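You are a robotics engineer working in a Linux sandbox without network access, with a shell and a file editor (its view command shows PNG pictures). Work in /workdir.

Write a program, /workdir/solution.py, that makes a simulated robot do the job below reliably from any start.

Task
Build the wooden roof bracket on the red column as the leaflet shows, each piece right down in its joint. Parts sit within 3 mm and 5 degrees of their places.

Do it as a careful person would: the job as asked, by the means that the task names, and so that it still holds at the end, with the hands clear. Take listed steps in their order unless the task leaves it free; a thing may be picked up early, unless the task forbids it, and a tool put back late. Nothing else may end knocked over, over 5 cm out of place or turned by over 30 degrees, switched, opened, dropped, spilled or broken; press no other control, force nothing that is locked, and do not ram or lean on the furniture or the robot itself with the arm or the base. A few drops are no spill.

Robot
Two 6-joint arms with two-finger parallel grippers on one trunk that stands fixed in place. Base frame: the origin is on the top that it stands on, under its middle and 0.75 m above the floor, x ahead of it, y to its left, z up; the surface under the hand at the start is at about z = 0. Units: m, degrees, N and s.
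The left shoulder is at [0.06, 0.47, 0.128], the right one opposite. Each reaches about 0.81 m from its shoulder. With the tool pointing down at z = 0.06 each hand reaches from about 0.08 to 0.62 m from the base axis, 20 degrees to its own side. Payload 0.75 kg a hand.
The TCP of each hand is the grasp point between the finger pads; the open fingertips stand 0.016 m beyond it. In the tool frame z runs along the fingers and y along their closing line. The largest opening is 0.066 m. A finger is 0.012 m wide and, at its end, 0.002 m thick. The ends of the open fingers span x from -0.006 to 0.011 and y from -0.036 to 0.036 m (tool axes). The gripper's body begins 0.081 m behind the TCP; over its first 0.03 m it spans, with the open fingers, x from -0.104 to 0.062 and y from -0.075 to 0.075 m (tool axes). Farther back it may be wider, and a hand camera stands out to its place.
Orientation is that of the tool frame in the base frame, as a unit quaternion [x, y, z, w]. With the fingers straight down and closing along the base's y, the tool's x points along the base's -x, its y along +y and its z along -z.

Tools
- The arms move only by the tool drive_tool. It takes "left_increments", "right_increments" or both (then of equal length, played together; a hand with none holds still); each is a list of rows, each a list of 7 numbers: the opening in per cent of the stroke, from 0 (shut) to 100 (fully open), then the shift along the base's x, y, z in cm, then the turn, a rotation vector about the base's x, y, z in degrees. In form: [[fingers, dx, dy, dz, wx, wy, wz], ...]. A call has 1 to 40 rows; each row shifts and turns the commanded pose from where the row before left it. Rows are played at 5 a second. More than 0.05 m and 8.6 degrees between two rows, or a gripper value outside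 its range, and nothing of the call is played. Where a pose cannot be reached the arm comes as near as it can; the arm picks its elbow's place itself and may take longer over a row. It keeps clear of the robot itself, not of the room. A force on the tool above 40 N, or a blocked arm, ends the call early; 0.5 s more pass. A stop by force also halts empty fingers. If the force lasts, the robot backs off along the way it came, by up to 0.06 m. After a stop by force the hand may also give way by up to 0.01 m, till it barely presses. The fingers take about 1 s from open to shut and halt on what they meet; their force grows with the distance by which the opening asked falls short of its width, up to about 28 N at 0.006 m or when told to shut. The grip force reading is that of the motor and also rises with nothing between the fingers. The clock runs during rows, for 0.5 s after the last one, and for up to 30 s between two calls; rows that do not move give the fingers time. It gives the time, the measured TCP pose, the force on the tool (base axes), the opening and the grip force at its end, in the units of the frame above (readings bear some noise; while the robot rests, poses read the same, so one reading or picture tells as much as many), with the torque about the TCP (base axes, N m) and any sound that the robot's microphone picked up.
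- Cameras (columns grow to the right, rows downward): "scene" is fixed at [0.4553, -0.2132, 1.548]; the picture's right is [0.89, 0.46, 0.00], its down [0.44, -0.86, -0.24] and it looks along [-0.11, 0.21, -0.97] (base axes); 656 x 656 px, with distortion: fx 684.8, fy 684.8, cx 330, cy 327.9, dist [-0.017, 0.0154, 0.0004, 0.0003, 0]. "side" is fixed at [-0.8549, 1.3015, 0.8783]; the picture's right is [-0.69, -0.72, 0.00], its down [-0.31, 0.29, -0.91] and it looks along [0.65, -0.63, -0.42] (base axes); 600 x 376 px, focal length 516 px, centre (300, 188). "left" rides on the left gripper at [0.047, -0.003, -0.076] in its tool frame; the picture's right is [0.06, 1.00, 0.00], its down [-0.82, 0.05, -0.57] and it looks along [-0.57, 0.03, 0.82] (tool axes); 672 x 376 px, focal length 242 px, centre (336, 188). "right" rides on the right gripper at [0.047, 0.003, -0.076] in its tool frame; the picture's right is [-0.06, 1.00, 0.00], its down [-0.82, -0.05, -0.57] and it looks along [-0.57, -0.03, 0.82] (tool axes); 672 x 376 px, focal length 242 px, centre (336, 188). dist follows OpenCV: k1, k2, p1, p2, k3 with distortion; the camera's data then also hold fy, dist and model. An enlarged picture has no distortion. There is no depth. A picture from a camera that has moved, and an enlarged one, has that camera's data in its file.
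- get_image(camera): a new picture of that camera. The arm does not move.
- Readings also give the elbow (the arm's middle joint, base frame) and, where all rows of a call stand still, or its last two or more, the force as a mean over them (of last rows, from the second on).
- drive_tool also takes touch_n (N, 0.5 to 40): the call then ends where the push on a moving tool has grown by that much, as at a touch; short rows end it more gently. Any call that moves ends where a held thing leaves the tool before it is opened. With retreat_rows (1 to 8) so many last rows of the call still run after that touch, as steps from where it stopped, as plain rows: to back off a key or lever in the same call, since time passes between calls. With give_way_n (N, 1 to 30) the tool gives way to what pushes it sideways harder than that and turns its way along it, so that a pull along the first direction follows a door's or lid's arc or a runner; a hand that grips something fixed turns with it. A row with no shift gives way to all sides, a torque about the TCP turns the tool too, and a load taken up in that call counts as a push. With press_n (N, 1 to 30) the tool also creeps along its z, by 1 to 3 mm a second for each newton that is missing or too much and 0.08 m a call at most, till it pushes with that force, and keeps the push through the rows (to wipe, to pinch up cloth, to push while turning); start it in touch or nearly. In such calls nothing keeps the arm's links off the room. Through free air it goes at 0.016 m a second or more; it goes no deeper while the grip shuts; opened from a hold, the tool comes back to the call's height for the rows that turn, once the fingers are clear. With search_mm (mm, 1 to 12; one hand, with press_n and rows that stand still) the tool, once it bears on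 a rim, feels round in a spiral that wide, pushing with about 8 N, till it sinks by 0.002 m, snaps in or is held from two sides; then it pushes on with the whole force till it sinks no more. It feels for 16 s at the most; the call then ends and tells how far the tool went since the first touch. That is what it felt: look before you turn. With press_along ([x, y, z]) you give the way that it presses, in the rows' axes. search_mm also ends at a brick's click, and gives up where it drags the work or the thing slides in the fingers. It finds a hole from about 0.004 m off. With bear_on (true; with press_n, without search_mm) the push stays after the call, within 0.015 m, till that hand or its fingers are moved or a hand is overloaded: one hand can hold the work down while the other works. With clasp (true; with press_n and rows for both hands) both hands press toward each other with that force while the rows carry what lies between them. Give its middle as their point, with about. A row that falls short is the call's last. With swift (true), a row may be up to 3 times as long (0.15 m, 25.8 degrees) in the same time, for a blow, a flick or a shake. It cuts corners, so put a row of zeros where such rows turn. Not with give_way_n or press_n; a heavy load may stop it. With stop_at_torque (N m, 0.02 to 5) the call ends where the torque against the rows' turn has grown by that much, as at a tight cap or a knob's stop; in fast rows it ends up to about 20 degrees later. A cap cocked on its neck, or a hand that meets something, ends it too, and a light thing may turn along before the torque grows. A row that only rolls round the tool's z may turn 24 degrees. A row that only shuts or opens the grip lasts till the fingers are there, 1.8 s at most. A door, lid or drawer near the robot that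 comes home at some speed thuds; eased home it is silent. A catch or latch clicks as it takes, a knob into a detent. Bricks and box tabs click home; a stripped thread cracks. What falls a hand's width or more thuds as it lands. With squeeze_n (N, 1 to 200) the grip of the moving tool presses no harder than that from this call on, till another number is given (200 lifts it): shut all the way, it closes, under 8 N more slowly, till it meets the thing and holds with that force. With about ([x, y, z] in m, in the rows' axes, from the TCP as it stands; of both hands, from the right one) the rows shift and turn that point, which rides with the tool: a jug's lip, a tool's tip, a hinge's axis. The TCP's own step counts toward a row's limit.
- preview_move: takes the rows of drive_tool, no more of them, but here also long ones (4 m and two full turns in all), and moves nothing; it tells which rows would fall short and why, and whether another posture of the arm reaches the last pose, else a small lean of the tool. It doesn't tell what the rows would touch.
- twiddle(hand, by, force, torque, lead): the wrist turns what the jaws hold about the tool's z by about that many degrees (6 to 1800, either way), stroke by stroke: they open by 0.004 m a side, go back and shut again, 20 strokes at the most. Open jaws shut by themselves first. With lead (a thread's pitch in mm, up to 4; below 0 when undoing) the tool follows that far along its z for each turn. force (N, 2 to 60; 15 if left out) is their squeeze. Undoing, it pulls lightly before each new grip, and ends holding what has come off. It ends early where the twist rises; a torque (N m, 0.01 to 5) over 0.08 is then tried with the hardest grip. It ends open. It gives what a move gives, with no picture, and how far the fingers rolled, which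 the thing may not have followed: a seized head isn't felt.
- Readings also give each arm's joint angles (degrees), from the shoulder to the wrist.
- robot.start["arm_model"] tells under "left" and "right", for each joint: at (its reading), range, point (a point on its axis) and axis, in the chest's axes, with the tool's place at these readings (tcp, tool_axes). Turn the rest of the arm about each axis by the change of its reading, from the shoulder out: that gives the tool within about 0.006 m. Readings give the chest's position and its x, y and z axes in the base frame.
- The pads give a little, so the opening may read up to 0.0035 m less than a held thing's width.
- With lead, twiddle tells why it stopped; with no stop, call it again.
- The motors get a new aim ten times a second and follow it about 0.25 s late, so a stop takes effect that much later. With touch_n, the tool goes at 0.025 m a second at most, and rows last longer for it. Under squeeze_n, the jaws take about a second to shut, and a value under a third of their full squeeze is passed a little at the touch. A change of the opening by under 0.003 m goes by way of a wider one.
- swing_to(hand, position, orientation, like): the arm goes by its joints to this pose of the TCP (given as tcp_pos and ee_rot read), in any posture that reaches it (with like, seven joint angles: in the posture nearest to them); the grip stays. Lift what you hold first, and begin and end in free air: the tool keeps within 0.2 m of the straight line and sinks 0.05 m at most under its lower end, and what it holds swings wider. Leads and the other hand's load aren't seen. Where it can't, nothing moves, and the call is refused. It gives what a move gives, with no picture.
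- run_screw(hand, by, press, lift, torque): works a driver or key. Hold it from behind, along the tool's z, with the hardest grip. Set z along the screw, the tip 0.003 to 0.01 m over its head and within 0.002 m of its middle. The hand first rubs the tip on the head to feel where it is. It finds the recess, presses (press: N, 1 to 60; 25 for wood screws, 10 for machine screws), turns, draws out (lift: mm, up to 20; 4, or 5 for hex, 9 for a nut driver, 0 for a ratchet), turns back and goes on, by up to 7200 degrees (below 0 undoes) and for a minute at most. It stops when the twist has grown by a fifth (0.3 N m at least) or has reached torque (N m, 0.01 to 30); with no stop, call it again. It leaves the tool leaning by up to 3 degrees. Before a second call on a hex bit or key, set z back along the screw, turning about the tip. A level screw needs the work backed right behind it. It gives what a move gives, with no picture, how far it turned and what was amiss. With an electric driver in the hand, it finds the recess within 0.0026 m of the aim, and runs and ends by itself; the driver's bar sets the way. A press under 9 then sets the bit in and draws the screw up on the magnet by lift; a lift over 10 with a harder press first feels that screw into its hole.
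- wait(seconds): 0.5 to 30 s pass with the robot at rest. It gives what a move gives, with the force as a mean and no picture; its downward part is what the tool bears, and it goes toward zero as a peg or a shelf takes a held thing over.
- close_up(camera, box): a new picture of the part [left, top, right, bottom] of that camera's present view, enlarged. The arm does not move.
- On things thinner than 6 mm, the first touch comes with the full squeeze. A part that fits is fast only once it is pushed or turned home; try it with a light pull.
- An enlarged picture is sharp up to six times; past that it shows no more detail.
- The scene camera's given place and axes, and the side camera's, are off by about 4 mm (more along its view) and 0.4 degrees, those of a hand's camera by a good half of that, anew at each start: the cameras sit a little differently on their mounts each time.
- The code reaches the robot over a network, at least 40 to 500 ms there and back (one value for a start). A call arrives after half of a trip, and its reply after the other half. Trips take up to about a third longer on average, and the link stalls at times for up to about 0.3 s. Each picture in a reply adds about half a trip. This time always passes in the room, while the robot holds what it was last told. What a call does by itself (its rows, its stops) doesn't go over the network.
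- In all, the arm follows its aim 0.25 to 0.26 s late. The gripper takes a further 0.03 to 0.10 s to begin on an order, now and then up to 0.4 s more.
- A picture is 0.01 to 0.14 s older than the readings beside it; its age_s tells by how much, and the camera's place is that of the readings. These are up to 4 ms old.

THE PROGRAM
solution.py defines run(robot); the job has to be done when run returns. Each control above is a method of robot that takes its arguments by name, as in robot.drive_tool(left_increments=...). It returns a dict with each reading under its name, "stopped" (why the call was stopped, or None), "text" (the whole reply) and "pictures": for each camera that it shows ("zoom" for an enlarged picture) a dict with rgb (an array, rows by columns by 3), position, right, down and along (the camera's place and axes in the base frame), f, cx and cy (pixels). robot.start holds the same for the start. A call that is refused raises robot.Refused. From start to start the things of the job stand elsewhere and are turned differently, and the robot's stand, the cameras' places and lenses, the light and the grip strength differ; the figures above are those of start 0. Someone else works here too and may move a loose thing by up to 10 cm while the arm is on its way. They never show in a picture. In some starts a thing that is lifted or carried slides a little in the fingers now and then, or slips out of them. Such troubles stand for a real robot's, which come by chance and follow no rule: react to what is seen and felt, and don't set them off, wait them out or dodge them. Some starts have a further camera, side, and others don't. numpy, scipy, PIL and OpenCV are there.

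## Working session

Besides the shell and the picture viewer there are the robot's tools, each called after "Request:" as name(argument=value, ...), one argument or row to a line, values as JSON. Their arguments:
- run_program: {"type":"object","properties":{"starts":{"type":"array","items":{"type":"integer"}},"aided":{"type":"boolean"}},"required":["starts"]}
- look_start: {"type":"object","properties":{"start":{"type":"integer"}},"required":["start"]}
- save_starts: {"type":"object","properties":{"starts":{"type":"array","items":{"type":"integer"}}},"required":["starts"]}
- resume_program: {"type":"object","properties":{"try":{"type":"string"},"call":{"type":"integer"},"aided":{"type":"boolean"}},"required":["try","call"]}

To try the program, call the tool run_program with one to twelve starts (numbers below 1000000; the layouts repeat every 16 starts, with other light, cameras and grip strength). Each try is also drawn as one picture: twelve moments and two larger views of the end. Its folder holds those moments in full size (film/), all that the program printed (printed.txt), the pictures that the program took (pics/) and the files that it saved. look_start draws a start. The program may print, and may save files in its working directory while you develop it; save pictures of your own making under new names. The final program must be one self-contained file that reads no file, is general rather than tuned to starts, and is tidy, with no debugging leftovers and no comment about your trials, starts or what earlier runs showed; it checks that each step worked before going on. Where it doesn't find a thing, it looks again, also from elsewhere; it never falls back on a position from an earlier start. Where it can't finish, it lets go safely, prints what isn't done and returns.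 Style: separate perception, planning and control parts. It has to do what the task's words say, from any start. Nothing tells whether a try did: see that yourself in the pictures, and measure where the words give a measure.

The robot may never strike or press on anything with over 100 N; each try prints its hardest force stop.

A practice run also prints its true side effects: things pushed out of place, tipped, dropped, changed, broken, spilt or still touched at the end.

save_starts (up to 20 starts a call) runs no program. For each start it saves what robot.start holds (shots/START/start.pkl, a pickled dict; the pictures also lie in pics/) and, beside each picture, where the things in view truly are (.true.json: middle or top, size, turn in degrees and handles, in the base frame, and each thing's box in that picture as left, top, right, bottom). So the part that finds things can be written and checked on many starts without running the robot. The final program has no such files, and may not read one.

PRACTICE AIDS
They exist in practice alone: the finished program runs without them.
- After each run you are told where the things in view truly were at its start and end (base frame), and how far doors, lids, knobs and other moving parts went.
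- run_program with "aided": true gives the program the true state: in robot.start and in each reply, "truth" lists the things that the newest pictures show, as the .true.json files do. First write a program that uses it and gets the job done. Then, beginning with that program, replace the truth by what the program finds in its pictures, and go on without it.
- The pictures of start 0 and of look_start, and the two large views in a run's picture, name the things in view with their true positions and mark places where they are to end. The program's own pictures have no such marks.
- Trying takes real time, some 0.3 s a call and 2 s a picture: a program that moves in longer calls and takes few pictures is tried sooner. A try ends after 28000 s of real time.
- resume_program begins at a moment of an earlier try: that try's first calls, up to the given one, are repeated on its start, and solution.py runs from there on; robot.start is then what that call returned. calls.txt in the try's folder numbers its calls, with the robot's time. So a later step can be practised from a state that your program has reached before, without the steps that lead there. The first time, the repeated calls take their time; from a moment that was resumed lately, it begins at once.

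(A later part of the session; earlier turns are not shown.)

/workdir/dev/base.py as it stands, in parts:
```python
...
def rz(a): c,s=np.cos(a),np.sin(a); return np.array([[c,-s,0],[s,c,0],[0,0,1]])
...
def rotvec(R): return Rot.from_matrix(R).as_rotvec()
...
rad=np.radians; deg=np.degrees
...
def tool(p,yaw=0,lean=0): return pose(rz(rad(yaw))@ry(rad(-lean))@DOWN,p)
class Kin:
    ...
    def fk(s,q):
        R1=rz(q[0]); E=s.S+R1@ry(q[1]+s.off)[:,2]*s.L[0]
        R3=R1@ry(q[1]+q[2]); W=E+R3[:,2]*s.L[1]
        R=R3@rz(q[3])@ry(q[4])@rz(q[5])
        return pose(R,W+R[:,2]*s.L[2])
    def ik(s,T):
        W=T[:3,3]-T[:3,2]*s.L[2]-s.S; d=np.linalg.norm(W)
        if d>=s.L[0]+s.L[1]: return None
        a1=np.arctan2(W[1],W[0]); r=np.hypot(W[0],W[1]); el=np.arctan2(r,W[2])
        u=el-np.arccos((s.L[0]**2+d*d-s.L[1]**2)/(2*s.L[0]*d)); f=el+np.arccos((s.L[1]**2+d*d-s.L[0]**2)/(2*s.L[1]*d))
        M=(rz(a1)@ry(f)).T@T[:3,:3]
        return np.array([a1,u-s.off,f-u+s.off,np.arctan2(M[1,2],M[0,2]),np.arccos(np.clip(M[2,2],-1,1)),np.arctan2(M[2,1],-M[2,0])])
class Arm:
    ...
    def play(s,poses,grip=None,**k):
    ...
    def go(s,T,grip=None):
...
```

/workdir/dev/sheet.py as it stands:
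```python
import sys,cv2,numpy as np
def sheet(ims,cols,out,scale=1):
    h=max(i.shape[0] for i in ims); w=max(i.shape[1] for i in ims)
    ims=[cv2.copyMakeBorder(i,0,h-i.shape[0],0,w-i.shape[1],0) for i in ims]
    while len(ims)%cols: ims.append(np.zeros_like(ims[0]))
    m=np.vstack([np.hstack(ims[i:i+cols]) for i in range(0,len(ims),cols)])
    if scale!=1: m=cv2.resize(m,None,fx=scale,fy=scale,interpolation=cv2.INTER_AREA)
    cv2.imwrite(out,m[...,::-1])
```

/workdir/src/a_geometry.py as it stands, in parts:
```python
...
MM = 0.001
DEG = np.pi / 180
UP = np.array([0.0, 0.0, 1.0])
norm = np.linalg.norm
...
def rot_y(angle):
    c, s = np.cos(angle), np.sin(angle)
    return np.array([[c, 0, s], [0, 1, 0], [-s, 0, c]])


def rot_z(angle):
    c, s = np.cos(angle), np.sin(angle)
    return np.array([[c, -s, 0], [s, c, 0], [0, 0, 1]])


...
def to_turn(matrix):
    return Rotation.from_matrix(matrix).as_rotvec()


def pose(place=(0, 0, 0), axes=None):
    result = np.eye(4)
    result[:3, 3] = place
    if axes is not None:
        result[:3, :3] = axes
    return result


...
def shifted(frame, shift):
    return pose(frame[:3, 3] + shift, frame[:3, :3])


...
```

```bash
cd /workdir; cat > solution.py <<'EOF'
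import sys; sys.path.insert(0,'/workdir/dev')
from base import *
def run(robot):
    L=Arm(robot,'left'); out={}
    np.set_printoptions(precision=2,suppress=True,floatmode='fixed',linewidth=220)
    L.go(tool((0.32,0.06,0.2),-50,10)); q0=L.kin.ik(L.cmd); fk=L.kin.fk
    sg=np.array([1,1,-1,1,1,1.])
    def q(): return deg(L.kin.ik(L.T)-q0)*sg
    def seq(offs): L.play([fk(q0+rad(np.array(o)*sg)) for o in offs]); return q()
    def save(k,v):
        v=np.array(v); out[k]=v
        with open('res.txt','a') as f: print(k,v.std(0) if len(v)==6 else '',file=f); print(v.T,file=f)
    def test(name,back,ramp,n=6):
        save(name,[seq(back+ramp) for i in range(n)])
    test('step2',[-1,-2,-2,-2],[0])
    test('step2neg',[1,2,2,2],[0])
    test('ramp4',[-1,-2,-3,-3],[-2.25,-1.5,-.75,0])
    test('slow',[-1,-2,-2,-2],list(np.linspace(-1.4,0,8)))
    test('ease',[-1,-2,-3,-3],[-2,-1.2,-.7,-.4,-.2,-.1,0])
    test('dither',[1.2,1.2],[-1.,-1.,.9,.9,-.8,-.8,.6,.6,-.45,-.45,.3,.3,0])
    seq([-1,-2,-2,-2,0]); save('creep',[seq([0]) for i in range(10)])
    seq([-1,-2,-2,-2,0]); save('stair',[seq([0.06*i]) for i in range(25)])
    seq([0,-1,-2,-2,-2,0]); save('pulse',[seq([0.06*i+0.1,0.06*i-0.35]) for i in range(20)])
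    pickle.dump(out,open('out.pkl','wb'))
EOF
```

```text
(no output)
```

Request:
run_program(
  starts=[0],
  aided=true,
)

```text
start 0: the program ran to its end; ended at 141 s after 95 calls; force stops 0; side effects: none; picture: runs/012_start0/film.png
truly, at the start (base frame, m): model column middle [0.341, 0.118, 0.047], turned -89.0 degrees; large block middle [0.597, -0.267, 0.017], turned -62.0 degrees; short green arm middle [0.337, 0.46, 0.018], turned 171.0 degrees; short blue arm middle [0.463, 0.146, 0.014], turned 93.0 degrees; small block middle [0.446, -0.214, 0.014], turned -179.0 degrees; small block middle [0.175, -0.175, 0.01], turned -100.0 degrees; small block middle [0.24, -0.269, 0.014], turned 109.0 degrees; small block middle [0.275, -0.002, 0.01], turned -119.0 degrees; long green arm middle [0.338, 0.36, 0.018], turned -1.0 degrees; long blue arm middle [0.411, 0.62, 0.014], turned 179.0 degrees; small block middle [0.065, -0.271, 0.01], turned -74.0 degrees; small block middle [0.362, -0.116, 0.014], turned 115.0 degrees; small block middle [0.166, 0.131, 0.01], turned 30.0 degrees; small block middle [0.324, -0.384, 0.01], turned -44.0 degrees; green beam middle [0.336, 0.268, 0.015], turned -1.0 degrees; blue beam middle [0.339, 0.406, 0.015], turned -1.0 degrees
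truly, at the end (base frame, m): model column middle [0.341, 0.118, 0.047], turned -89.0 degrees; large block middle [0.597, -0.267, 0.017], turned -62.0 degrees; short green arm middle [0.337, 0.46, 0.018], turned 171.0 degrees; short blue arm middle [0.463, 0.146, 0.014], turned 93.0 degrees; small block middle [0.446, -0.214, 0.014], turned -179.0 degrees; small block middle [0.175, -0.175, 0.01], turned -100.0 degrees; small block middle [0.24, -0.269, 0.014], turned 109.0 degrees; small block middle [0.275, -0.002, 0.01], turned -119.0 degrees; long green arm middle [0.338, 0.36, 0.018], turned -1.0 degrees; long blue arm middle [0.411, 0.62, 0.014], turned 179.0 degrees; small block middle [0.065, -0.271, 0.01], turned -74.0 degrees; small block middle [0.362, -0.116, 0.014], turned 115.0 degrees; small block middle [0.166, 0.131, 0.01], turned 30.0 degrees; small block middle [0.324, -0.384, 0.01], turned -44.0 degrees; green beam middle [0.336, 0.268, 0.015], turned -1.0 degrees; blue beam middle [0.339, 0.406, 0.015], turned -1.0 degrees
```

```bash
cd /workdir; cat runs/012_start0/res.txt
```

```text
step2 [0.11 0.10 0.25 0.09 0.25 0.26]
[[ 0.18 -0.01 -0.03  0.02 -0.11 -0.17]
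 [-0.54 -0.27 -0.23 -0.30 -0.25 -0.27]
 [-1.26 -0.72 -0.59 -0.77 -0.65 -0.49]
 [-0.47 -0.50 -0.28 -0.50 -0.28 -0.40]
 [-0.74 -0.11 -0.13 -0.39 -0.19  0.03]
 [ 0.35 -0.24 -0.17  0.04 -0.10 -0.51]]
step2neg [0.10 0.09 0.15 0.10 0.20 0.08]
[[ 0.03  0.04 -0.25 -0.01 -0.04 -0.01]
 [ 1.39  1.55  1.54  1.33  1.55  1.49]
 [ 0.19  0.10  0.08 -0.21 -0.15  0.09]
 [ 0.12 -0.15  0.06 -0.07  0.10 -0.06]
 [ 0.40 -0.03  0.09 -0.06 -0.25  0.08]
 [ 0.46  0.23  0.29  0.44  0.38  0.29]]
ramp4 [0.13 0.17 0.21 0.17 0.22 0.23]
[[-0.22 -0.01 -0.15  0.02 -0.20 -0.37]
 [-0.04 -0.38 -0.30 -0.17 -0.54 -0.13]
 [-0.71 -1.04 -0.83 -0.62 -1.26 -0.94]
 [-0.34 -0.45 -0.19 -0.64 -0.39 -0.13]
 [-0.35 -0.67 -0.41 -0.17 -0.73 -0.78]
 [-0.10  0.26 -0.41  0.21 -0.19 -0.13]]
slow [0.11 0.14 0.26 0.17 0.23 0.12]
[[-0.21 -0.00 -0.12 -0.06 -0.34 -0.07]
 [-0.18 -0.19  0.19 -0.09  0.03  0.11]
 [-0.66 -0.63 -0.03 -0.43 -0.29  0.03]
 [-0.27 -0.65 -0.47 -0.55 -0.18 -0.61]
 [-0.26 -0.32  0.28 -0.16 -0.19  0.20]
 [-0.10  0.04 -0.09 -0.03 -0.34 -0.03]]
ease [0.08 0.13 0.20 0.19 0.19 0.12]
[[-0.19 -0.20 -0.06 -0.10 -0.29 -0.26]
 [ 0.18  0.07  0.10  0.05  0.29  0.42]
 [ 0.13 -0.06  0.08 -0.01  0.28  0.55]
 [-0.57 -0.36 -0.55 -0.74 -0.16 -0.39]
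 [ 0.40  0.02  0.17  0.01  0.27  0.54]
 [-0.05 -0.18 -0.02  0.05 -0.28 -0.23]]
dither [0.08 0.13 0.17 0.05 0.07 0.08]
[[ 0.08 -0.14 -0.02  0.07 -0.10  0.01]
 [ 1.13  0.98  0.93  1.03  0.78  1.16]
 [ 0.40  0.16  0.68  0.49  0.62  0.57]
 [-0.01  0.09  0.07  0.09  0.05 -0.03]
 [ 0.49  0.31  0.48  0.34  0.40  0.49]
 [-0.08 -0.31 -0.19 -0.10 -0.26 -0.15]]
creep 
[[ 0.08  0.08  0.09  0.09  0.09  0.09  0.09  0.09  0.02  0.02]
 [ 0.25  0.25  0.28  0.28  0.31  0.31  0.31  0.31  0.28  0.28]
 [ 0.31  0.31  0.36  0.36  0.42  0.42  0.42  0.38  0.34  0.34]
 [-0.46 -0.46 -0.47 -0.47 -0.47 -0.47 -0.47 -0.47 -0.29 -0.29]
 [ 0.32  0.32  0.33  0.33  0.37  0.37  0.37  0.33  0.28  0.28]
 [-0.04 -0.04 -0.03 -0.03 -0.03 -0.03 -0.03 -0.03 -0.11 -0.11]]
stair 
[[-0.13 -0.16 -0.14 -0.05  0.03  0.00  0.02  0.18  0.16  0.16  0.16  0.32  0.33  0.53  0.52  0.51  0.52  0.59  0.71  0.71  0.81  0.80  0.91  0.99  1.05]
 [-0.17  0.03  0.05  0.31  0.37  0.52  0.53  0.64  0.80  0.83  0.83  0.90  0.91  0.90  1.20  1.21  1.23  1.26  1.26  1.29  1.70  1.67  1.74  1.73  2.01]
 [-0.32 -0.04 -0.01  0.06  0.16  0.35  0.36  0.54  0.80  0.85  0.87  0.91  0.92  0.92  1.12  1.15  1.18  1.26  1.20  1.25  1.63  1.72  1.80  1.74  2.07]
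 [-0.27 -0.27 -0.28 -0.17 -0.03 -0.02 -0.04  0.14  0.36  0.36  0.36  0.34  0.34  0.30  0.63  0.63  0.63  0.72  0.70  0.70  0.94  0.94  0.93  0.92  0.91]
 [ 0.06  0.14  0.15  0.19  0.20  0.24  0.23  0.43  0.81  0.82  0.84  0.81  0.82  0.82  1.06  1.07  1.10  1.20  1.14  1.15  1.56  1.67  1.69  1.64  1.69]
 [-0.22 -0.25 -0.13  0.06  0.13  0.10  0.27  0.27  0.34  0.35  0.35  0.50  0.52  0.72  0.69  0.68  0.69  0.76  0.87  0.88  1.07  1.07  1.18  1.26  1.32]]
pulse 
[[-0.63 -0.51 -0.37 -0.36 -0.38 -0.22 -0.20 -0.01 -0.07 -0.06  0.05  0.13  0.19  0.37  0.39  0.34  0.35  0.54  0.61  0.65]
 [ 0.27  0.43  0.42  0.53  0.73  0.65  0.73  0.81  0.96  1.00  1.04  1.07  1.08  1.04  1.33  1.31  1.45  1.50  1.48  1.51]
 [ 0.10  0.27  0.29  0.49  0.89  0.81  0.89  0.96  1.04  1.12  1.15  1.21  1.22  1.16  1.29  0.95  1.36  1.42  1.47  1.54]
 [-0.06 -0.07 -0.10 -0.00  0.09  0.14  0.23  0.04  0.24  0.33  0.41  0.33  0.47  0.45  0.51  0.65  0.78  0.75  0.67  0.76]
 [-0.13 -0.12 -0.09  0.48  0.74  0.63  0.70  0.72  0.78  0.87  0.93  1.05  1.02  0.99  1.15  0.64  1.12  1.12  1.29  1.39]
 [-0.74 -0.67 -0.53 -0.51 -0.53 -0.48 -0.37 -0.27 -0.23 -0.23 -0.13 -0.03  0.12  0.30  0.32  0.24  0.25  0.44  0.53  0.56]]
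```

```bash
cd /workdir; cat > /tmp/an.py <<'EOF'
import sys; sys.path.insert(0,'/workdir/dev')
from base import *
np.set_printoptions(precision=2,suppress=True,floatmode='fixed',linewidth=220)
st=pickle.load(open('shots/0/start.pkl','rb')); K=Kin(st,'left')
T0=tool((0.32,0.06,0.2),-50,10); q0=K.ik(T0); sg=np.array([1,1,-1,1,1,1.])
print(deg(q0))
out=pickle.load(open('runs/012_start0/out.pkl','rb'))
for k,v in out.items():
    r=[]
    for o in v:
        T=K.fk(q0+rad(o*sg)); r.append(np.r_[rz(rad(-50)).T@(T[:3,3]-T0[:3,3])*1000,deg(rz(rad(-50)).T@rotvec(T[:3,:3]@T0[:3,:3].T))])
    r=np.array(r); print(k,r.std(0) if len(r)==6 else ''); print(r.T if len(r)!=6 else r.mean(0))
print(st['text'])
EOF
python3 /tmp/an.py; head -c 1500 runs/012_start0/calls.txt
```

```text
[-58.20  18.33  71.12   1.44  80.64  -8.31]
step2 [0.28 0.81 0.55 0.09 0.11 0.17]
[-2.26 -1.26 -1.62 -0.39  0.24  0.08]
step2neg [0.48 0.79 0.88 0.11 0.05 0.11]
[  1.55  -0.56 -12.47   0.27   1.48  -0.38]
ramp4 [0.51 0.73 0.72 0.13 0.14 0.18]
[-1.95 -2.28 -2.77 -0.35  0.17 -0.11]
slow [0.40 0.42 0.41 0.15 0.13 0.03]
[-1.28 -2.54 -1.75 -0.43  0.30 -0.05]
ease [0.40 0.42 0.23 0.17 0.13 0.06]
[-0.46 -3.09 -0.78 -0.44  0.32 -0.07]
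dither [0.47 0.63 1.65 0.04 0.23 0.00]
[ 1.41 -0.18 -5.93  0.15  0.92  0.17]
creep 
[[ 0.15  0.15  0.29  0.29  0.43  0.43  0.43  0.43  0.43  0.43]
 [-0.91 -0.91 -0.90 -0.90 -0.88 -0.88 -0.88 -0.88 -0.88 -0.88]
 [-0.50 -0.50 -0.50 -0.50 -0.40 -0.40 -0.40 -0.60 -0.60 -0.60]
 [-0.43 -0.43 -0.43 -0.43 -0.43 -0.43 -0.43 -0.43 -0.28 -0.28]
 [ 0.31  0.31  0.31  0.31  0.31  0.31  0.31  0.31  0.26  0.26]
 [ 0.12  0.12  0.12  0.12  0.12  0.12  0.12  0.12  0.14  0.14]]
stair 
[[-1.76 -0.88 -0.81 -0.20  0.35  1.01  1.08  1.40  1.28  1.42  1.42  1.88  1.95  2.09  2.43  2.51  2.57  2.64  2.77  2.91  3.48  3.34  3.76  3.78  5.10]
 [-1.79 -2.14 -2.06 -1.01  0.10 -0.20 -0.12  1.83  2.45  2.47  2.47  3.64  3.72  5.29  6.32  6.25  6.33  7.19  8.12  8.13  9.74  9.73 10.55 11.19 11.52]
 [-0.50 -0.60 -0.60 -2.40 -2.30 -2.50 -2.50 -2.50 -2.60 -2.60 -2.50 -2.80 -2.80 -2.70 -4.20 -4.20 -4.10 -4.00 -4.30 -4.30 -5.80 -5.10 -5.20 -5.40 -5.90]
 [-0.27 -0.27 -0.27 -0.10  0.05  0.05  0.07  0.26  0.53  0.53  0.53  0.53  0.53  0.53  0.90  0.90  0.90  1.00  1.00  1.00  1.33  1.33  1.33  1.33  1.33]
 [ 0.25  0.25  0.25  0.46  0.40  0.40  0.40  0.50  0.75  0.75  0.75  0.75  0.75  0.75  1.05  1.05  1.05  1.10  1.10  1.10  1.50  1.50  1.50  1.50  1.50]
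 [ 0.09  0.09 -0.02 -0.10 -0.09 -0.09 -0.24 -0.07 -0.15 -0.15 -0.15 -0.15 -0.15 -0.15 -0.12 -0.12 -0.12 -0.11 -0.11 -0.11 -0.19 -0.19 -0.19 -0.19 -0.19]]
pulse 
[[ 0.35  1.20  1.32  0.27  0.98  1.20  1.38  1.79  2.06  2.10  2.21  2.09  2.37  2.38  2.71  3.28  3.23  3.67  3.28  3.29]
 [-5.65 -4.79 -3.72 -3.10 -3.04 -1.53 -1.16 -0.20 -0.03  0.33  1.54  2.03  2.98  4.40  4.78  4.69  5.25  6.71  7.17  7.81]
 [-1.60 -2.00 -1.80 -1.90 -1.40 -1.20 -1.40 -1.70 -2.50 -2.50 -2.60 -2.60 -2.60 -2.60 -4.40 -5.90 -5.00 -5.10 -4.70 -4.60]
 [-0.18 -0.18 -0.18 -0.02  0.09  0.13  0.24  0.08  0.29  0.40  0.50  0.45  0.61  0.61  0.72  0.82  0.98  0.98  0.93  1.03]
 [ 0.04  0.05  0.05  0.51  0.56  0.45  0.50  0.55  0.65  0.70  0.75  0.85  0.80  0.80  1.10  0.90  1.10  1.10  1.20  1.25]
 [ 0.10  0.14  0.14  0.16  0.17  0.28  0.18  0.27  0.19  0.20  0.20  0.20  0.11  0.11  0.12  0.13  0.14  0.14  0.14  0.15]]
t: 0.0
left_tcp_pos: [0.3481, 0.3707, 0.3144]
left_ee_rot: [0.0, 1.0, 0.003, -0.005]
left_force: [-0.2, 0.0, -0.8]
left_ft_torque: [0.01, -0.04, 0.0]
left_grip_width: 0.0662
left_grasp_force: 0.1
left_joint angles: [19.1, -7.8, 0.0, 82.1, -0.1, 106.4, 19.0]
left_elbow: [0.0771, 0.465, 0.432]
right_tcp_pos: [0.3954, -0.47, 0.2032]
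right_ee_rot: [0.0, 1.0, -0.001, -0.007]
right_force: [-0.4, 0.2, -0.3]
right_ft_torque: [0.03, -0.02, 0.01]
right_grip_width: 0.0659
right_grasp_force: 0.1
right_joint angles: [0.1, -3.8, 0.0, 99.2, -0.1, 85.5, 0.0]
right_elbow: [0.1009, -0.4691, 0.4316]
chest position: [-0.0001, 0.0002, 0.128]
chest axes: [[1.0, 0.0, 0.0], [0.0, 1.0, 0.0], [0.0, 0.0, 1.0]]
1 2.6 s drive_tool
2 4.1 s drive_tool
3 5.7 s drive_tool
4 7.2 s drive_tool
5 8.8 s drive_tool
6 10.3 s drive_tool
7 11.9 s drive_tool
8 13.4 s drive_tool
9 15.0 s drive_tool
10 16.6 s drive_tool
11 18.3 s drive_tool
12 19.9 s drive_tool
13 21.4 s drive_tool
14 23.6 s drive_tool
15 25.7 s drive_tool
16 28.0 s drive_tool
17 30.1 s drive_tool
18 32.3 s drive_tool
19 34.4 s drive_tool
20 37.4 s drive_tool
21 40.3 s drive_tool
22 43.3 s drive_tool
23 46.2 s drive_tool
24 49.2 s drive_tool
25 52.3 s drive_tool
26 55.0 s drive_tool
27 57.8 s drive_tool
28 60.5 s drive_tool
29 63.3 s drive_tool
30 66.2 s drive_tool
31 69.0 s drive_tool
32 72.5 s drive_tool
33 76.1 s drive_tool
34 79.7 s drive_tool
35 83.2 s drive_tool
36 86.8 s drive_tool
37 90.3 s drive_tool
38 91.9 s drive_tool
39 92.6 s drive_tool
40 93.4 s drive_tool
41 94.1 s drive_tool
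42 94.9 s drive_tool
43 95.6 s drive_tool
44 96.4 s drive_tool
45 97.2 s drive_tool
46 97.9 s drive_tool
47 98.7 s drive_tool
48 99.4 s drive_tool
49 101.0 s drive_tool
50 101.8 s drive_tool
51 102.5 s drive_tool
52 103.3 s drive_tool
53 104.1 s drive_tool
54 104.9 s drive_tool
55 105.6 s drive_tool
56 106.4 s drive_tool
57 107.3 s drive_tool
58 108.1 s drive_tool
59 108.8 s drive_tool
60 109.6 s drive_tool
61 110.4 s drive_tool
62 111.1 s drive_tool
63 111.9 s drive_tool
64 112.6 s drive_tool
65 113.4 s drive_tool
66 114.1 s drive_tool
67 114.9 s drive_tool
68 115.6 s drive_tool
69 116.4 s drive_tool
70 117.1 s drive_tool
71 117.9 s drive_tool
```

```bash
cd /workdir; cat > /tmp/an.py <<'EOF'
import sys; sys.path.insert(0,'/workdir/dev')
from base import *
np.set_printoptions(precision=3,suppress=True,linewidth=220)
for s in range(16):
    st=pickle.load(open(f'shots/{s}/start.pkl','rb')); c=st['pictures']['scene']
    if s==0: print(st['arm_model']['left']); print(st.keys(), c.keys())
    K=Kin(st,'left'); K2=Kin(st,'right')
    print(s,np.array(st['chest position']),np.array(st['chest axes'])[0],K.S,K2.S,np.array(c['position']),np.array(c['along']),round(c['f']),c['rgb'].shape[:2])
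EOF
python3 /tmp/an.py
```

```text
{'at': [19.1, -7.79, 0.0, 82.15, -0.1, 106.37, 19.0], 'range': [[-175.0, 175.0], [-104.0, 70.0], [0.0, 0.0], [2.0, 178.0], [-175.0, 175.0], [-105.0, 126.0], [-175.0, 175.0]], 'point': [[0.06, 0.47, -0.048], [0.06, 0.47, 0.0], [0.06, 0.47, 0.0], [0.0774, 0.464, 0.3053], [0.2593, 0.401, 0.3592], [0.3503, 0.3695, 0.3862], [0.3491, 0.3701, 0.2815]], 'axis': [[0.0, 0.0, -1.0], [0.3272, 0.9449, 0.0], [0.0, 0.0, 0.0], [0.3272, 0.9449, 0.0], [-0.91, 0.3151, -0.2695], [0.3268, 0.9451, 0.0018], [0.0116, -0.0059, 0.9999]], 'slides': [False, False, False, False, False, False, False], 'tcp': [0.3481, 0.3706, 0.1865], 'tool_axes': [[-0.9999, 0.0005, 0.0108], [0.0005, 1.0, 0.0059], [-0.0108, 0.0059, -0.9999]]}
dict_keys(['stopped', 'text', 't', 'left_tcp_pos', 'left_ee_rot', 'left_force', 'left_ft_torque', 'left_grip_width', 'left_grasp_force', 'left_joint angles', 'left_elbow', 'right_tcp_pos', 'right_ee_rot', 'right_force', 'right_ft_torque', 'right_grip_width', 'right_grasp_force', 'right_joint angles', 'right_elbow', 'chest position', 'chest axes', 'pictures', 'arm_model']) dict_keys(['position', 'right', 'down', 'along', 'f', 'cx', 'cy', 'fy', 'dist', 'model', 'age_s', 'rgb'])
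0 [-0.     0.     0.128] [1. 0. 0.] [0.06  0.47  0.128] [ 0.06  -0.47   0.128] [ 0.455 -0.213  1.548] [-0.108  0.211 -0.971] 685 (656, 656)
1 [0.    0.    0.128] [1. 0. 0.] [0.06  0.47  0.128] [ 0.06  -0.47   0.128] [-0.244 -0.021  1.161] [ 0.324  0.015 -0.946] 521 (656, 656)
2 [0.    0.    0.128] [1. 0. 0.] [0.06  0.47  0.128] [ 0.06  -0.47   0.128] [-0.102  0.027  1.109] [ 0.352  0.049 -0.935] 528 (656, 656)
3 [-0.    -0.     0.128] [1. 0. 0.] [0.06  0.47  0.128] [ 0.06  -0.47   0.128] [-0.16  -0.29   1.421] [ 0.257  0.185 -0.949] 781 (656, 656)
4 [ 0.    -0.     0.128] [1. 0. 0.] [0.06  0.47  0.128] [ 0.06  -0.47   0.128] [0.036 0.105 1.208] [ 0.246 -0.049 -0.968] 595 (656, 656)
5 [ 0.    -0.     0.128] [1. 0. 0.] [0.06  0.47  0.128] [ 0.06  -0.47   0.128] [0.476 0.095 1.181] [-0.236 -0.077 -0.969] 587 (656, 656)
6 [ 0.    -0.     0.128] [1. 0. 0.] [0.06  0.47  0.128] [ 0.06  -0.47   0.128] [-0.339 -0.616  1.29 ] [ 0.393  0.4   -0.829] 750 (656, 656)
7 [-0.    -0.     0.128] [1. 0. 0.] [0.06  0.47  0.128] [ 0.06  -0.47   0.128] [ 0.161 -0.071  1.248] [ 0.021  0.233 -0.972] 517 (656, 656)
8 [-0.     0.     0.128] [1. 0. 0.] [0.06  0.47  0.128] [ 0.06  -0.47   0.128] [-0.233 -0.457  1.024] [ 0.385  0.406 -0.829] 647 (656, 656)
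9 [-0.     0.     0.128] [1. 0. 0.] [0.06  0.47  0.128] [ 0.06  -0.47   0.128] [-0.077  0.303  1.171] [ 0.307 -0.085 -0.948] 732 (656, 656)
10 [-0.    -0.     0.128] [1. 0. 0.] [0.06  0.47  0.128] [ 0.06  -0.47   0.128] [0.454 0.075 1.224] [-0.19  -0.095 -0.977] 566 (656, 656)
11 [-0.    -0.     0.128] [1. 0. 0.] [0.06  0.47  0.128] [ 0.06  -0.47   0.128] [-0.204 -0.417  0.975] [ 0.406  0.426 -0.808] 698 (656, 656)
12 [-0.     0.     0.128] [1. 0. 0.] [0.06  0.47  0.128] [ 0.06  -0.47   0.128] [0.55  0.332 1.153] [-0.281 -0.241 -0.929] 538 (656, 656)
13 [-0.     0.     0.128] [1. 0. 0.] [0.06  0.47  0.128] [ 0.06  -0.47   0.128] [-0.181 -0.25   1.451] [ 0.337  0.154 -0.929] 779 (656, 656)
14 [ 0.    -0.     0.128] [1. 0. 0.] [0.06  0.47  0.128] [ 0.06  -0.47   0.128] [-0.025 -0.226  1.143] [ 0.241  0.231 -0.943] 609 (656, 656)
15 [0.    0.    0.128] [1. 0. 0.] [0.06  0.47  0.128] [ 0.06  -0.47   0.128] [-0.138  0.164  1.492] [ 0.343 -0.013 -0.939] 745 (656, 656)
```

Request:
save_starts(
  starts=[16,17,18,19,20,21,22,23,24,25,26,27,28,29,30,31],
)

```text
shots/16: start.pkl, pics/000_scene.true.json, pics/000_right.true.json, pics/000_left.true.json, pics/000_side.true.json
shots/17: start.pkl, pics/000_scene.true.json, pics/000_right.true.json, pics/000_left.true.json, pics/000_side.true.json
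shots/18: start.pkl, pics/000_scene.true.json, pics/000_right.true.json, pics/000_left.true.json, pics/000_side.true.json
shots/19: start.pkl, pics/000_scene.true.json, pics/000_right.true.json, pics/000_left.true.json, pics/000_side.true.json
shots/20: start.pkl, pics/000_scene.true.json, pics/000_right.true.json, pics/000_left.true.json, pics/000_side.true.json
shots/21: start.pkl, pics/000_scene.true.json, pics/000_right.true.json, pics/000_left.true.json, pics/000_side.true.json
shots/22: start.pkl, pics/000_scene.true.json, pics/000_right.true.json, pics/000_left.true.json, pics/000_side.true.json
shots/23: start.pkl, pics/000_scene.true.json, pics/000_right.true.json, pics/000_left.true.json, pics/000_side.true.json
shots/24: start.pkl, pics/000_scene.true.json, pics/000_right.true.json, pics/000_left.true.json, pics/000_side.true.json
shots/25: start.pkl, pics/000_scene.true.json, pics/000_right.true.json, pics/000_left.true.json, pics/000_side.true.json
shots/26: start.pkl, pics/000_scene.true.json, pics/000_right.true.json, pics/000_left.true.json, pics/000_side.true.json
shots/27: start.pkl, pics/000_scene.true.json, pics/000_right.true.json, pics/000_left.true.json, pics/000_side.true.json
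shots/28: start.pkl, pics/000_scene.true.json, pics/000_right.true.json, pics/000_left.true.json, pics/000_side.true.json
shots/29: start.pkl, pics/000_scene.true.json, pics/000_right.true.json, pics/000_left.true.json, pics/000_side.true.json
shots/30: start.pkl, pics/000_scene.true.json, pics/000_right.true.json, pics/000_left.true.json, pics/000_side.true.json
shots/31: start.pkl, pics/000_scene.true.json, pics/000_right.true.json, pics/000_left.true.json, pics/000_side.true.json
```

```bash
cd /workdir; cat > /tmp/an.py <<'EOF'
import sys; sys.path.insert(0,'/workdir/dev')
from base import *
from sheet import sheet
import json
np.set_printoptions(precision=3,suppress=True,linewidth=220)
ims=[]
for s in range(16,32):
    st=pickle.load(open(f'shots/{s}/start.pkl','rb')); c=st['pictures']['scene']
    t=json.load(open(f'shots/{s}/pics/000_scene.true.json'))['things']; t0=json.load(open(f'shots/{s-16}/pics/000_scene.true.json'))['things']
    print(s,np.array(c['position']),np.array(c['along']),round(c['f']),t[0]['centre'],t0[0]['centre'],len(t),st['left_tcp_pos'],st['right_tcp_pos'])
    ims.append(c['rgb'])
sheet(ims,4,'/tmp/a.png',0.7)
EOF
python3 /tmp/an.py
```

```text
16 [-0.01   0.097  1.172] [ 0.222  0.049 -0.974] 516 [0.341, 0.118, 0.047] [0.341, 0.118, 0.047] 16 [0.3485, 0.4626, 0.2483] [0.2894, 0.0024, 0.2265]
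17 [-0.196 -0.321  1.501] [ 0.278  0.19  -0.942] 701 [0.293, 0.042, 0.047] [0.293, 0.042, 0.047] 16 [0.3391, 0.3868, 0.2537] [0.2894, 0.0018, 0.225]
18 [-0.072 -0.12   1.108] [ 0.35   0.142 -0.926] 551 [0.328, -0.041, 0.047] [0.328, -0.041, 0.047] 16 [0.2937, 0.1967, 0.3027] [0.2813, -0.0647, 0.2472]
19 [-0.054 -0.302  1.079] [ 0.218  0.234 -0.947] 608 [0.193, -0.005, 0.047] [0.193, -0.005, 0.047] 16 [0.2867, 0.2076, 0.2765] [0.2868, -0.0294, 0.259]
20 [-0.125 -0.268  1.502] [ 0.254  0.155 -0.955] 824 [0.323, -0.05, 0.047] [0.323, -0.05, 0.047] 16 [0.3093, 0.1712, 0.2728] [0.345, -0.0718, 0.2234]
21 [-0.188  0.278  1.458] [ 0.309 -0.21  -0.927] 653 [0.342, -0.006, 0.047] [0.342, -0.006, 0.047] 16 [0.3635, 0.2061, 0.225] [0.2781, -0.0766, 0.28]
22 [-0.161 -0.29   1.498] [ 0.263  0.151 -0.953] 783 [0.305, -0.022, 0.047] [0.305, -0.022, 0.047] 16 [0.3623, 0.2068, 0.2261] [0.3344, -0.1135, 0.2643]
23 [-0.337 -0.544  0.847] [ 0.465  0.599 -0.652] 570 [0.242, 0.166, 0.047] [0.242, 0.166, 0.047] 16 [0.3605, 0.4102, 0.2941] [0.3958, -0.4696, 0.2038]
24 [-0.191 -0.435  1.057] [ 0.337  0.375 -0.864] 658 [0.327, 0.171, 0.047] [0.327, 0.171, 0.047] 16 [0.2861, 0.3056, 0.3434] [0.3955, -0.4712, 0.2032]
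25 [-0.187 -0.064  1.516] [ 0.314  0.071 -0.947] 658 [0.309, 0.064, 0.047] [0.309, 0.064, 0.047] 16 [0.2491, 0.3814, 0.3176] [0.3953, -0.4695, 0.2033]
26 [ 0.227 -0.349  1.541] [ 0.019  0.233 -0.972] 792 [0.36, -0.041, 0.047] [0.36, -0.041, 0.047] 16 [0.3358, 0.3418, 0.271] [0.2889, -0.0017, 0.2247]
27 [-0.237 -0.407  0.96 ] [ 0.438  0.418 -0.795] 688 [0.326, 0.2, 0.047] [0.326, 0.2, 0.047] 16 [0.2849, 0.3066, 0.3486] [0.3955, -0.4688, 0.2036]
28 [0.58  0.429 1.491] [-0.227 -0.263 -0.938] 752 [0.317, -0.005, 0.047] [0.317, -0.005, 0.047] 16 [0.3402, 0.2959, 0.2258] [0.2891, -0.0144, 0.2236]
29 [-0.115  0.08   1.505] [ 0.288 -0.02  -0.957] 686 [0.325, 0.038, 0.047] [0.325, 0.038, 0.047] 16 [0.374, 0.279, 0.2267] [0.35, -0.0456, 0.2246]
30 [-0.042 -0.162  1.153] [ 0.26   0.174 -0.95 ] 570 [0.21, 0.039, 0.047] [0.21, 0.039, 0.047] 16 [0.3566, 0.3833, 0.2899] [0.2891, -0.0059, 0.225]
31 [-0.122  0.252  1.493] [ 0.345 -0.082 -0.935] 759 [0.343, 0.135, 0.047] [0.343, 0.135, 0.047] 16 [0.3116, 0.279, 0.2974] [0.2888, 0.0021, 0.2236]
```

View /tmp/a.png

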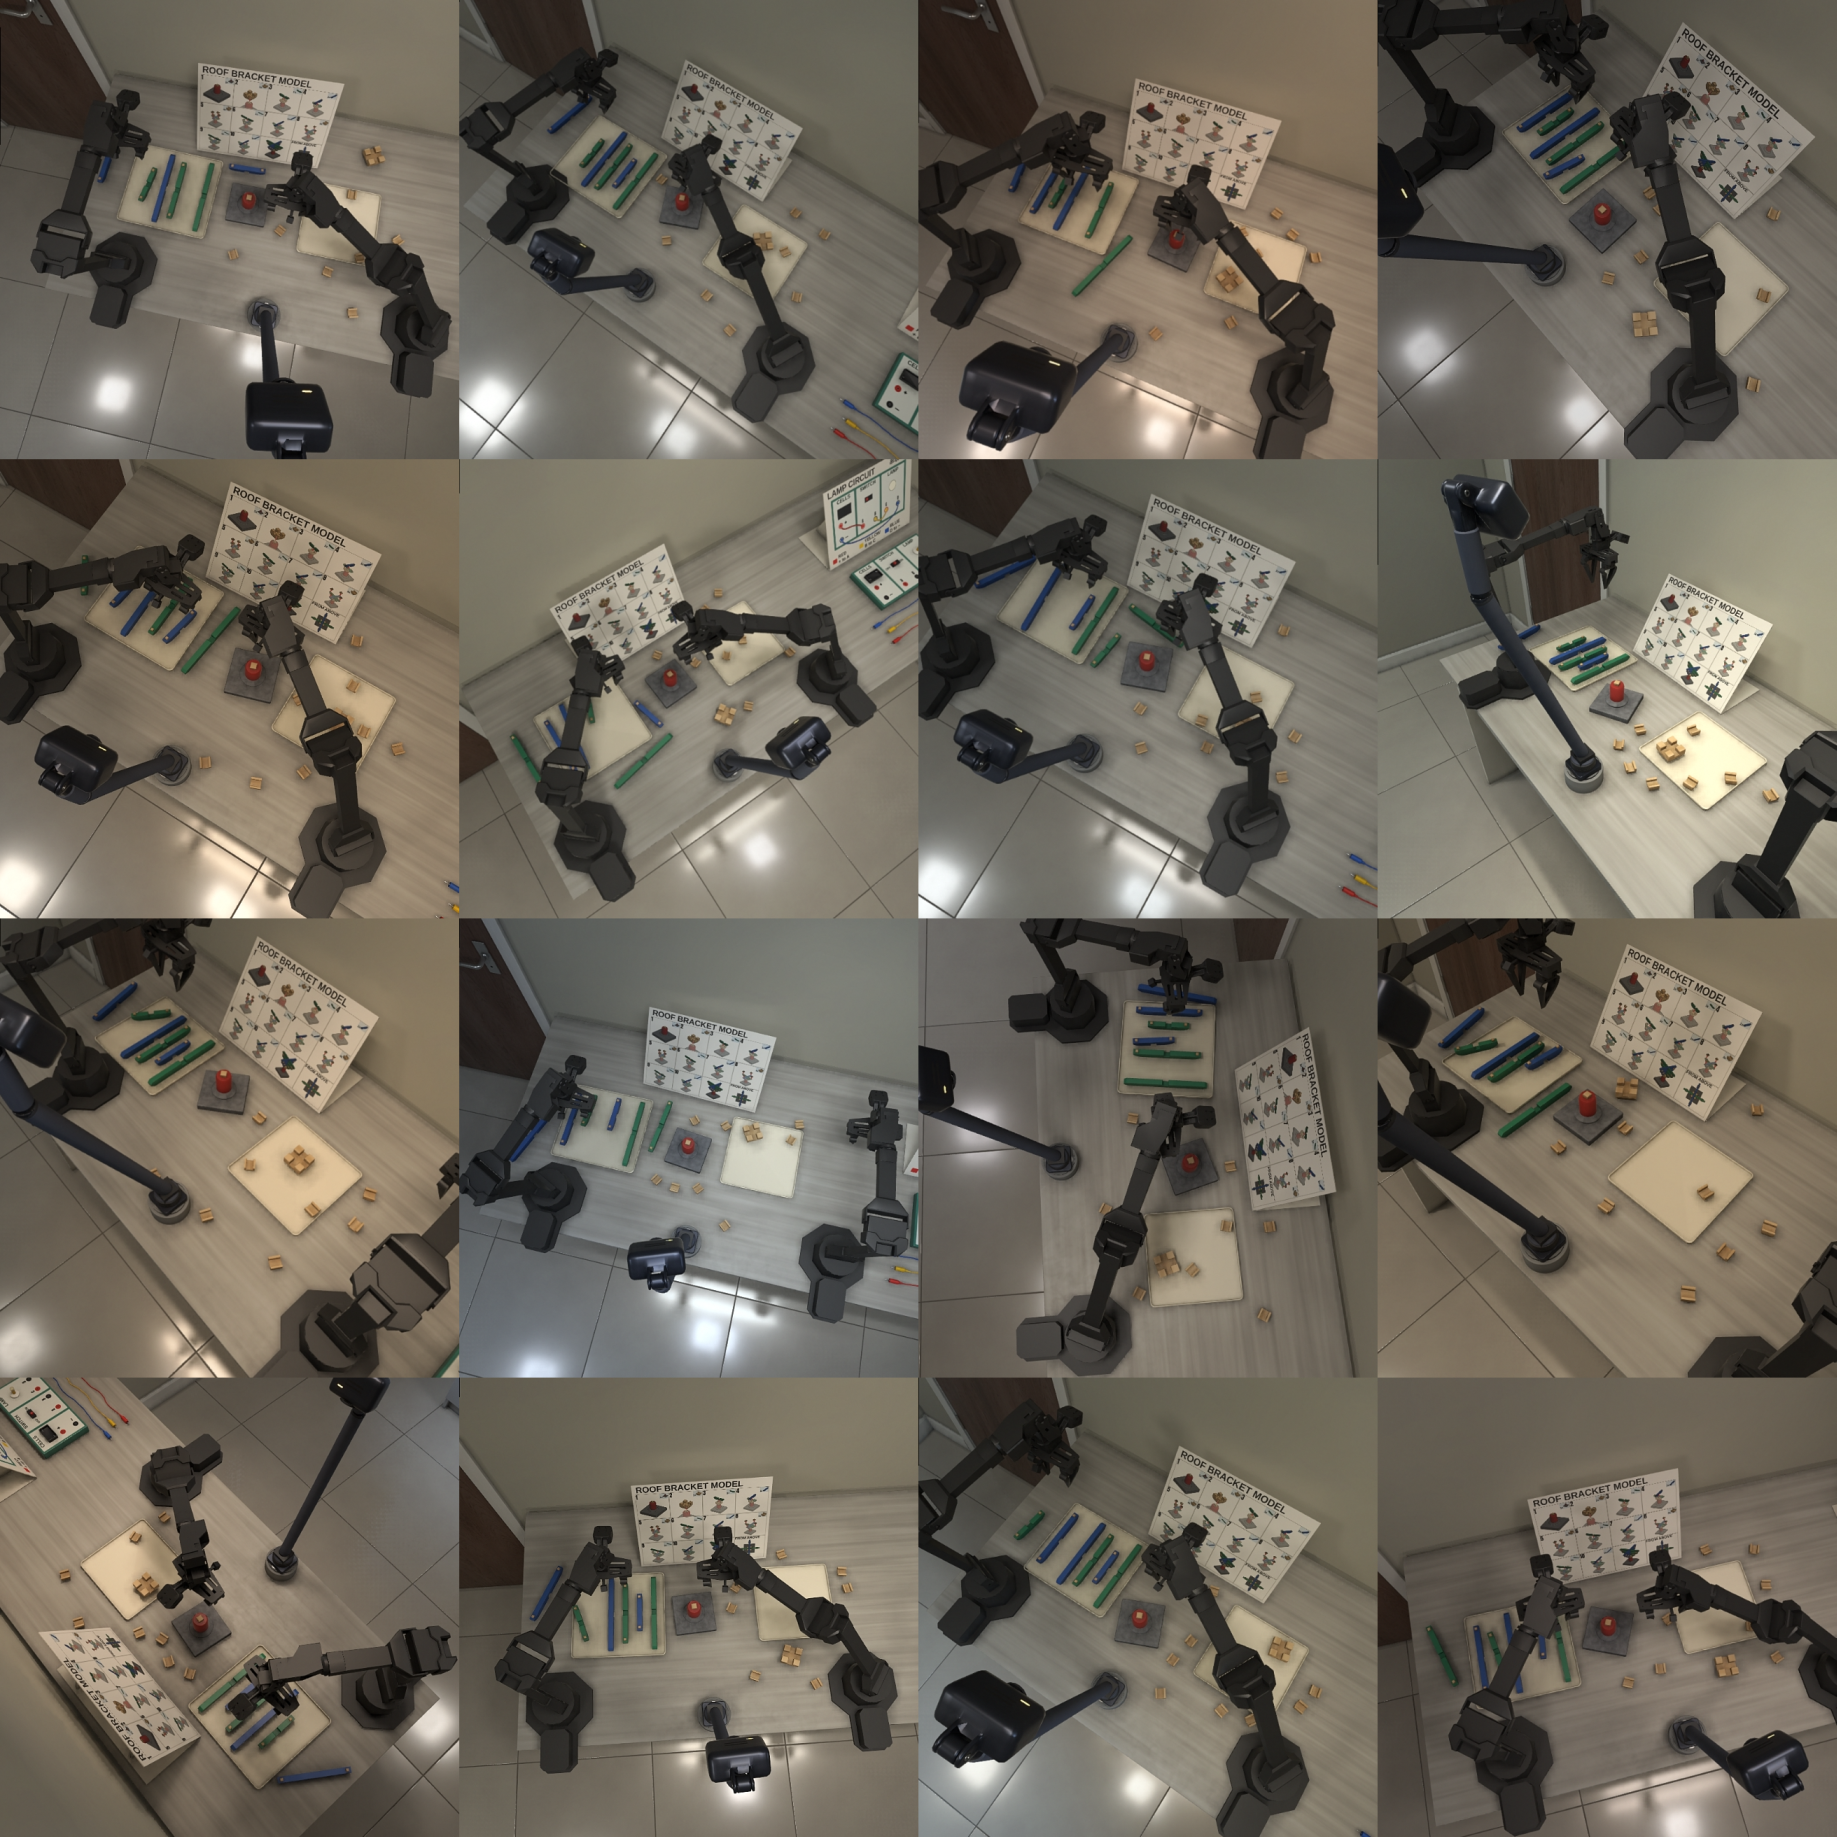

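```bash
cd /workdir; cat > src/e_kinematics.py <<'EOF'
from c_tracker import *

# =============================================================================================
# Planning: the arms' kinematics
# =============================================================================================

SIDES = ('left', 'right')
WAIST, SHOULDER = 0, 1


def tool_pose(place, heading, lean=0.0):
    """The fingers point down, leaning towards the heading, with the camera behind them."""
    return pose(place, rot_z(heading) @ rot_y(np.pi - lean))


class Kinematics:
    """Six joints: waist, shoulder, elbow, forearm roll, wrist pitch and wrist roll."""

    def __init__(self, start, side):
        model = start['arm_model'][side]
        shoulder, elbow, wrist = np.array(model['point'])[[1, 3, 5]]
        self.shoulder = shoulder + start['chest position']
        self.lengths = norm([elbow - shoulder, wrist - elbow, model['tcp'] - wrist], axis=1)
        outward = np.cross(model['axis'][1], UP)
        self.crank = np.arctan2((elbow - shoulder) @ outward, (elbow - shoulder) @ UP) - model['at'][1] * DEG
        self.limits = np.delete(model['range'], 2, axis=0) * DEG + [5 * DEG, -5 * DEG]
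        self.limits[2, 0] = self.crank + 15 * DEG
        self.limits[4, 0] = 12 * DEG

    def frames(self, joints):
        """The frames of upper arm, forearm and tool, each with z along it."""
        waist = rot_z(joints[0])
        upper = pose(self.shoulder, waist @ rot_y(joints[1] + self.crank))
        fore = pose(self.shoulder + upper[:3, 2] * self.lengths[0], waist @ rot_y(joints[1] + joints[2]))
        axes = fore[:3, :3] @ rot_z(joints[3]) @ rot_y(joints[4]) @ rot_z(joints[5])
        return upper, fore, pose(fore[:3, 3] + fore[:3, 2] * self.lengths[1] + axes[:, 2] * self.lengths[2], axes)

    def tool(self, joints):
        return self.frames(joints)[2]

    def joints(self, tool):
        """The joint angles that come nearest to this pose of the tool."""
        upper, fore, hand = self.lengths
        wrist = tool[:3, 3] - tool[:3, 2] * hand - self.shoulder
        span = np.clip(norm(wrist), 0.05, upper + fore - 1e-6)
        waist, line = np.arctan2(wrist[1], wrist[0]), np.arctan2(norm(wrist[:2]), wrist[2])
        first = line - np.arccos((upper ** 2 + span ** 2 - fore ** 2) / (2 * upper * span))
        second = line + np.arccos((fore ** 2 + span ** 2 - upper ** 2) / (2 * fore * span))
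        rest = (rot_z(waist) @ rot_y(second)).T @ tool[:3, :3]
        return np.array([waist, first - self.crank, second - first + self.crank, np.arctan2(rest[1, 2], rest[0, 2]),
                         np.arccos(np.clip(rest[2, 2], -1, 1)), np.arctan2(rest[2, 1], -rest[2, 0])])

    def leeway(self, joints):
        """How far the joints are from their limits; negative if the pose is out of reach."""
        return min((joints - self.limits[:, 0]).min(), (self.limits[:, 1] - joints).min())

    def jacobian(self, joints, point):
        """Shift of a point on the tool, and the tool's turn, for each joint (base axes)."""
        upper, fore, tool = self.frames(joints)
        wrist = tool[:3, 3] - tool[:3, 2] * self.lengths[2]
        axes = np.array([UP, upper[:3, 1], upper[:3, 1], fore[:3, 2],
                         fore[:3, :3] @ rot_z(joints[3])[:, 1], tool[:3, 2]])
        pivots = np.array([self.shoulder, self.shoulder, fore[:3, 3], wrist, wrist, wrist])
        return np.c_[np.cross(axes, point - pivots), axes].T
EOF
cat > dev/ctl.py <<'EOF'
import sys; sys.path.insert(0,'/workdir/src'); sys.path.insert(0,'/workdir/dev')
from e_kinematics import *
import pickle,time
BAND=np.array([.15,.6,.3,.18,.18,.2])*DEG
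class Arm:
    def __init__(s,robot,side):
        s.robot,s.side=robot,side; s.kin=Kinematics(robot.start,side); s.read(robot.start); s.cmd=s.T.copy(); s.grip=100; s.slack=np.zeros(6); s.calls=0
    def read(s,r):
        s.r=r; s.T=pose(r[s.side+'_tcp_pos'],Rotation.from_quat(r[s.side+'_ee_rot']).as_matrix()); s.width=r[s.side+'_grip_width']
        s.q=np.delete(r[s.side+'_joint angles'],2)*DEG*[-1,1,1,-1,1,-1]
    def play(s,poses,grip=None,**k):
        if grip is not None: s.grip=grip
        rows=[]; q0=s.q; c0=s.kin.joints(s.cmd)
        for T in poses:
            rows.append([float(s.grip),*((T[:3,3]-s.cmd[:3,3])*100).tolist(),*(to_turn(T[:3,:3]@s.cmd[:3,:3].T)/DEG).tolist()]); s.cmd=T.copy()
        for i in range(0,len(rows),40):
            r=s.robot.drive_tool(**{s.side+'_increments':rows[i:i+40]},**k); s.read(r); s.calls+=1
            if r['stopped']:
                print('STOP',r['stopped']); s.cmd=s.T.copy(); break
        moved=s.q-q0
        s.slack=np.where(abs(moved)>.15*DEG,np.sign(moved)*BAND*.7,np.clip(s.slack+s.kin.joints(s.cmd)-c0-moved,-3*BAND,3*BAND))
        return r
    def go(s,T,grip=None):
        a=s.kin.joints(s.cmd); b=s.kin.joints(T) if np.ndim(T)==2 else T
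        n=1
        while True:
            P=[s.kin.tool(a+(b-a)*i/n) for i in range(n+1)]
            if all(norm(p[:3,3]-q[:3,3])<0.04 and norm(to_turn(p[:3,:3]@q[:3,:3].T))<8*DEG for p,q in zip(P,P[1:])): break
            n+=1
        return s.play(P[1:],grip)
    def error(s,G): return np.r_[G[:3,3]-s.T[:3,3],to_turn(G[:3,:3]@s.T[:3,:3].T)]
    def settle(s,G,tol,n=25,log=None,ridge=.5,minstep=.06,creep=.07,gain=.9):
        for i in range(n):
            e=s.error(G)/tol
            if log is not None: log.append(np.r_[e*tol/np.r_[[MM]*3,[DEG]*3],s.slack/DEG])
            if norm(e[:2])<=1 and abs(e[2:]).max()<=1: return i
            J=s.kin.jacobian(s.kin.joints(s.T),s.T[:3,3])/tol[:,None]*DEG
            best=None
            for act in itertools.product((False,True),repeat=6):
                act=np.array(act)
                if not act.any(): continue
                A=J[:,act]; d=np.linalg.solve(A.T@A+ridge*np.eye(act.sum()),A.T@e)
                c=np.sum((e-A@d)**2)+ridge*d@d+np.sum(A**2)*minstep**2+.05*act.sum()
                if best is None or c<best[0]: best=c,act,d
            _,act,d=best; want=np.zeros(6); want[act]=d*DEG*gain
            sg=np.sign(want); tgt=sg*np.maximum(BAND*.7+abs(want),sg*s.slack+creep*DEG)
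            tgt=np.where(act,tgt,np.clip(s.slack,-.3*BAND,.3*BAND))
            s.go(s.kin.joints(s.cmd)+tgt-s.slack)
        return n
EOF
cat > solution.py <<'EOF'
import sys; sys.path.insert(0,'/workdir/dev')
from ctl import *
def run(robot):
    np.set_printoptions(precision=2,suppress=True,floatmode='fixed',linewidth=220)
    L=Arm(robot,'left'); R=Arm(robot,'right'); pics=[]; f=open('res.txt','w')
    print(L.q/DEG,L.kin.joints(L.T)/DEG,file=f)
    R.go(tool_pose((0.27,-0.2,0.3),70*DEG,40*DEG))
    for yaw,g in ((0,100),(-90,100),(-170,45),(60,45)):
        L.go(tool_pose((0.33,0.1,0.22),yaw*DEG),g); L.play([L.cmd]*3)
        p=robot.close_up(camera='right',box=[150,0,522,208])['pictures']['zoom']; pics.append((p,L.T,L.width,L.q))
    pickle.dump(pics,open('pics.pkl','wb'))
    R.go(tool_pose((0.3,-0.4,0.3),0))
    rng=np.random.default_rng(0); tol=np.array([.5*MM,.5*MM,1.2*MM,.8*DEG,.8*DEG,.6*DEG])
    for A,p,h,l in ((L,(0.3,0.2,0.17),-20,0),(L,(0.33,0.02,0.19),-50,15),(R,(0.28,0.1,0.18),50,30)):
        if A is R: L.go(tool_pose((0.3,0.4,0.3),0))
        for k in range(5):
            G=tool_pose(np.array(p)+rng.normal(0,2*MM,3),(h+rng.normal())*DEG,l*DEG)
            A.go(shifted(G,[0,0,.03])); A.go(shifted(G,[0,0,.003])); log=[]
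            n=A.settle(G,tol,log=log); print('settle',A.side,p,n,file=f)
            if k<1: print(np.array(log),file=f)
            T0=A.T.copy(); q0=A.kin.joints(T0); J=A.kin.jacobian(q0,T0[:3,3])[:,1]; out=[]
            for i in range(4):
                tgt=np.clip(A.slack,-.2*BAND,.2*BAND); tgt[1]=max(A.slack[1],BAND[1]*.7)+2.5*MM/-J[2]
                A.go(A.kin.joints(A.cmd)+tgt-A.slack); d=A.T[:3,3]-T0[:3,3]; out.append(np.r_[d[2],d[:2]-J[:2]*d[2]/J[2]]/MM)
            print(' descent',np.array(out).ravel(),file=f); f.flush()
EOF
```

```text
(no output)
```

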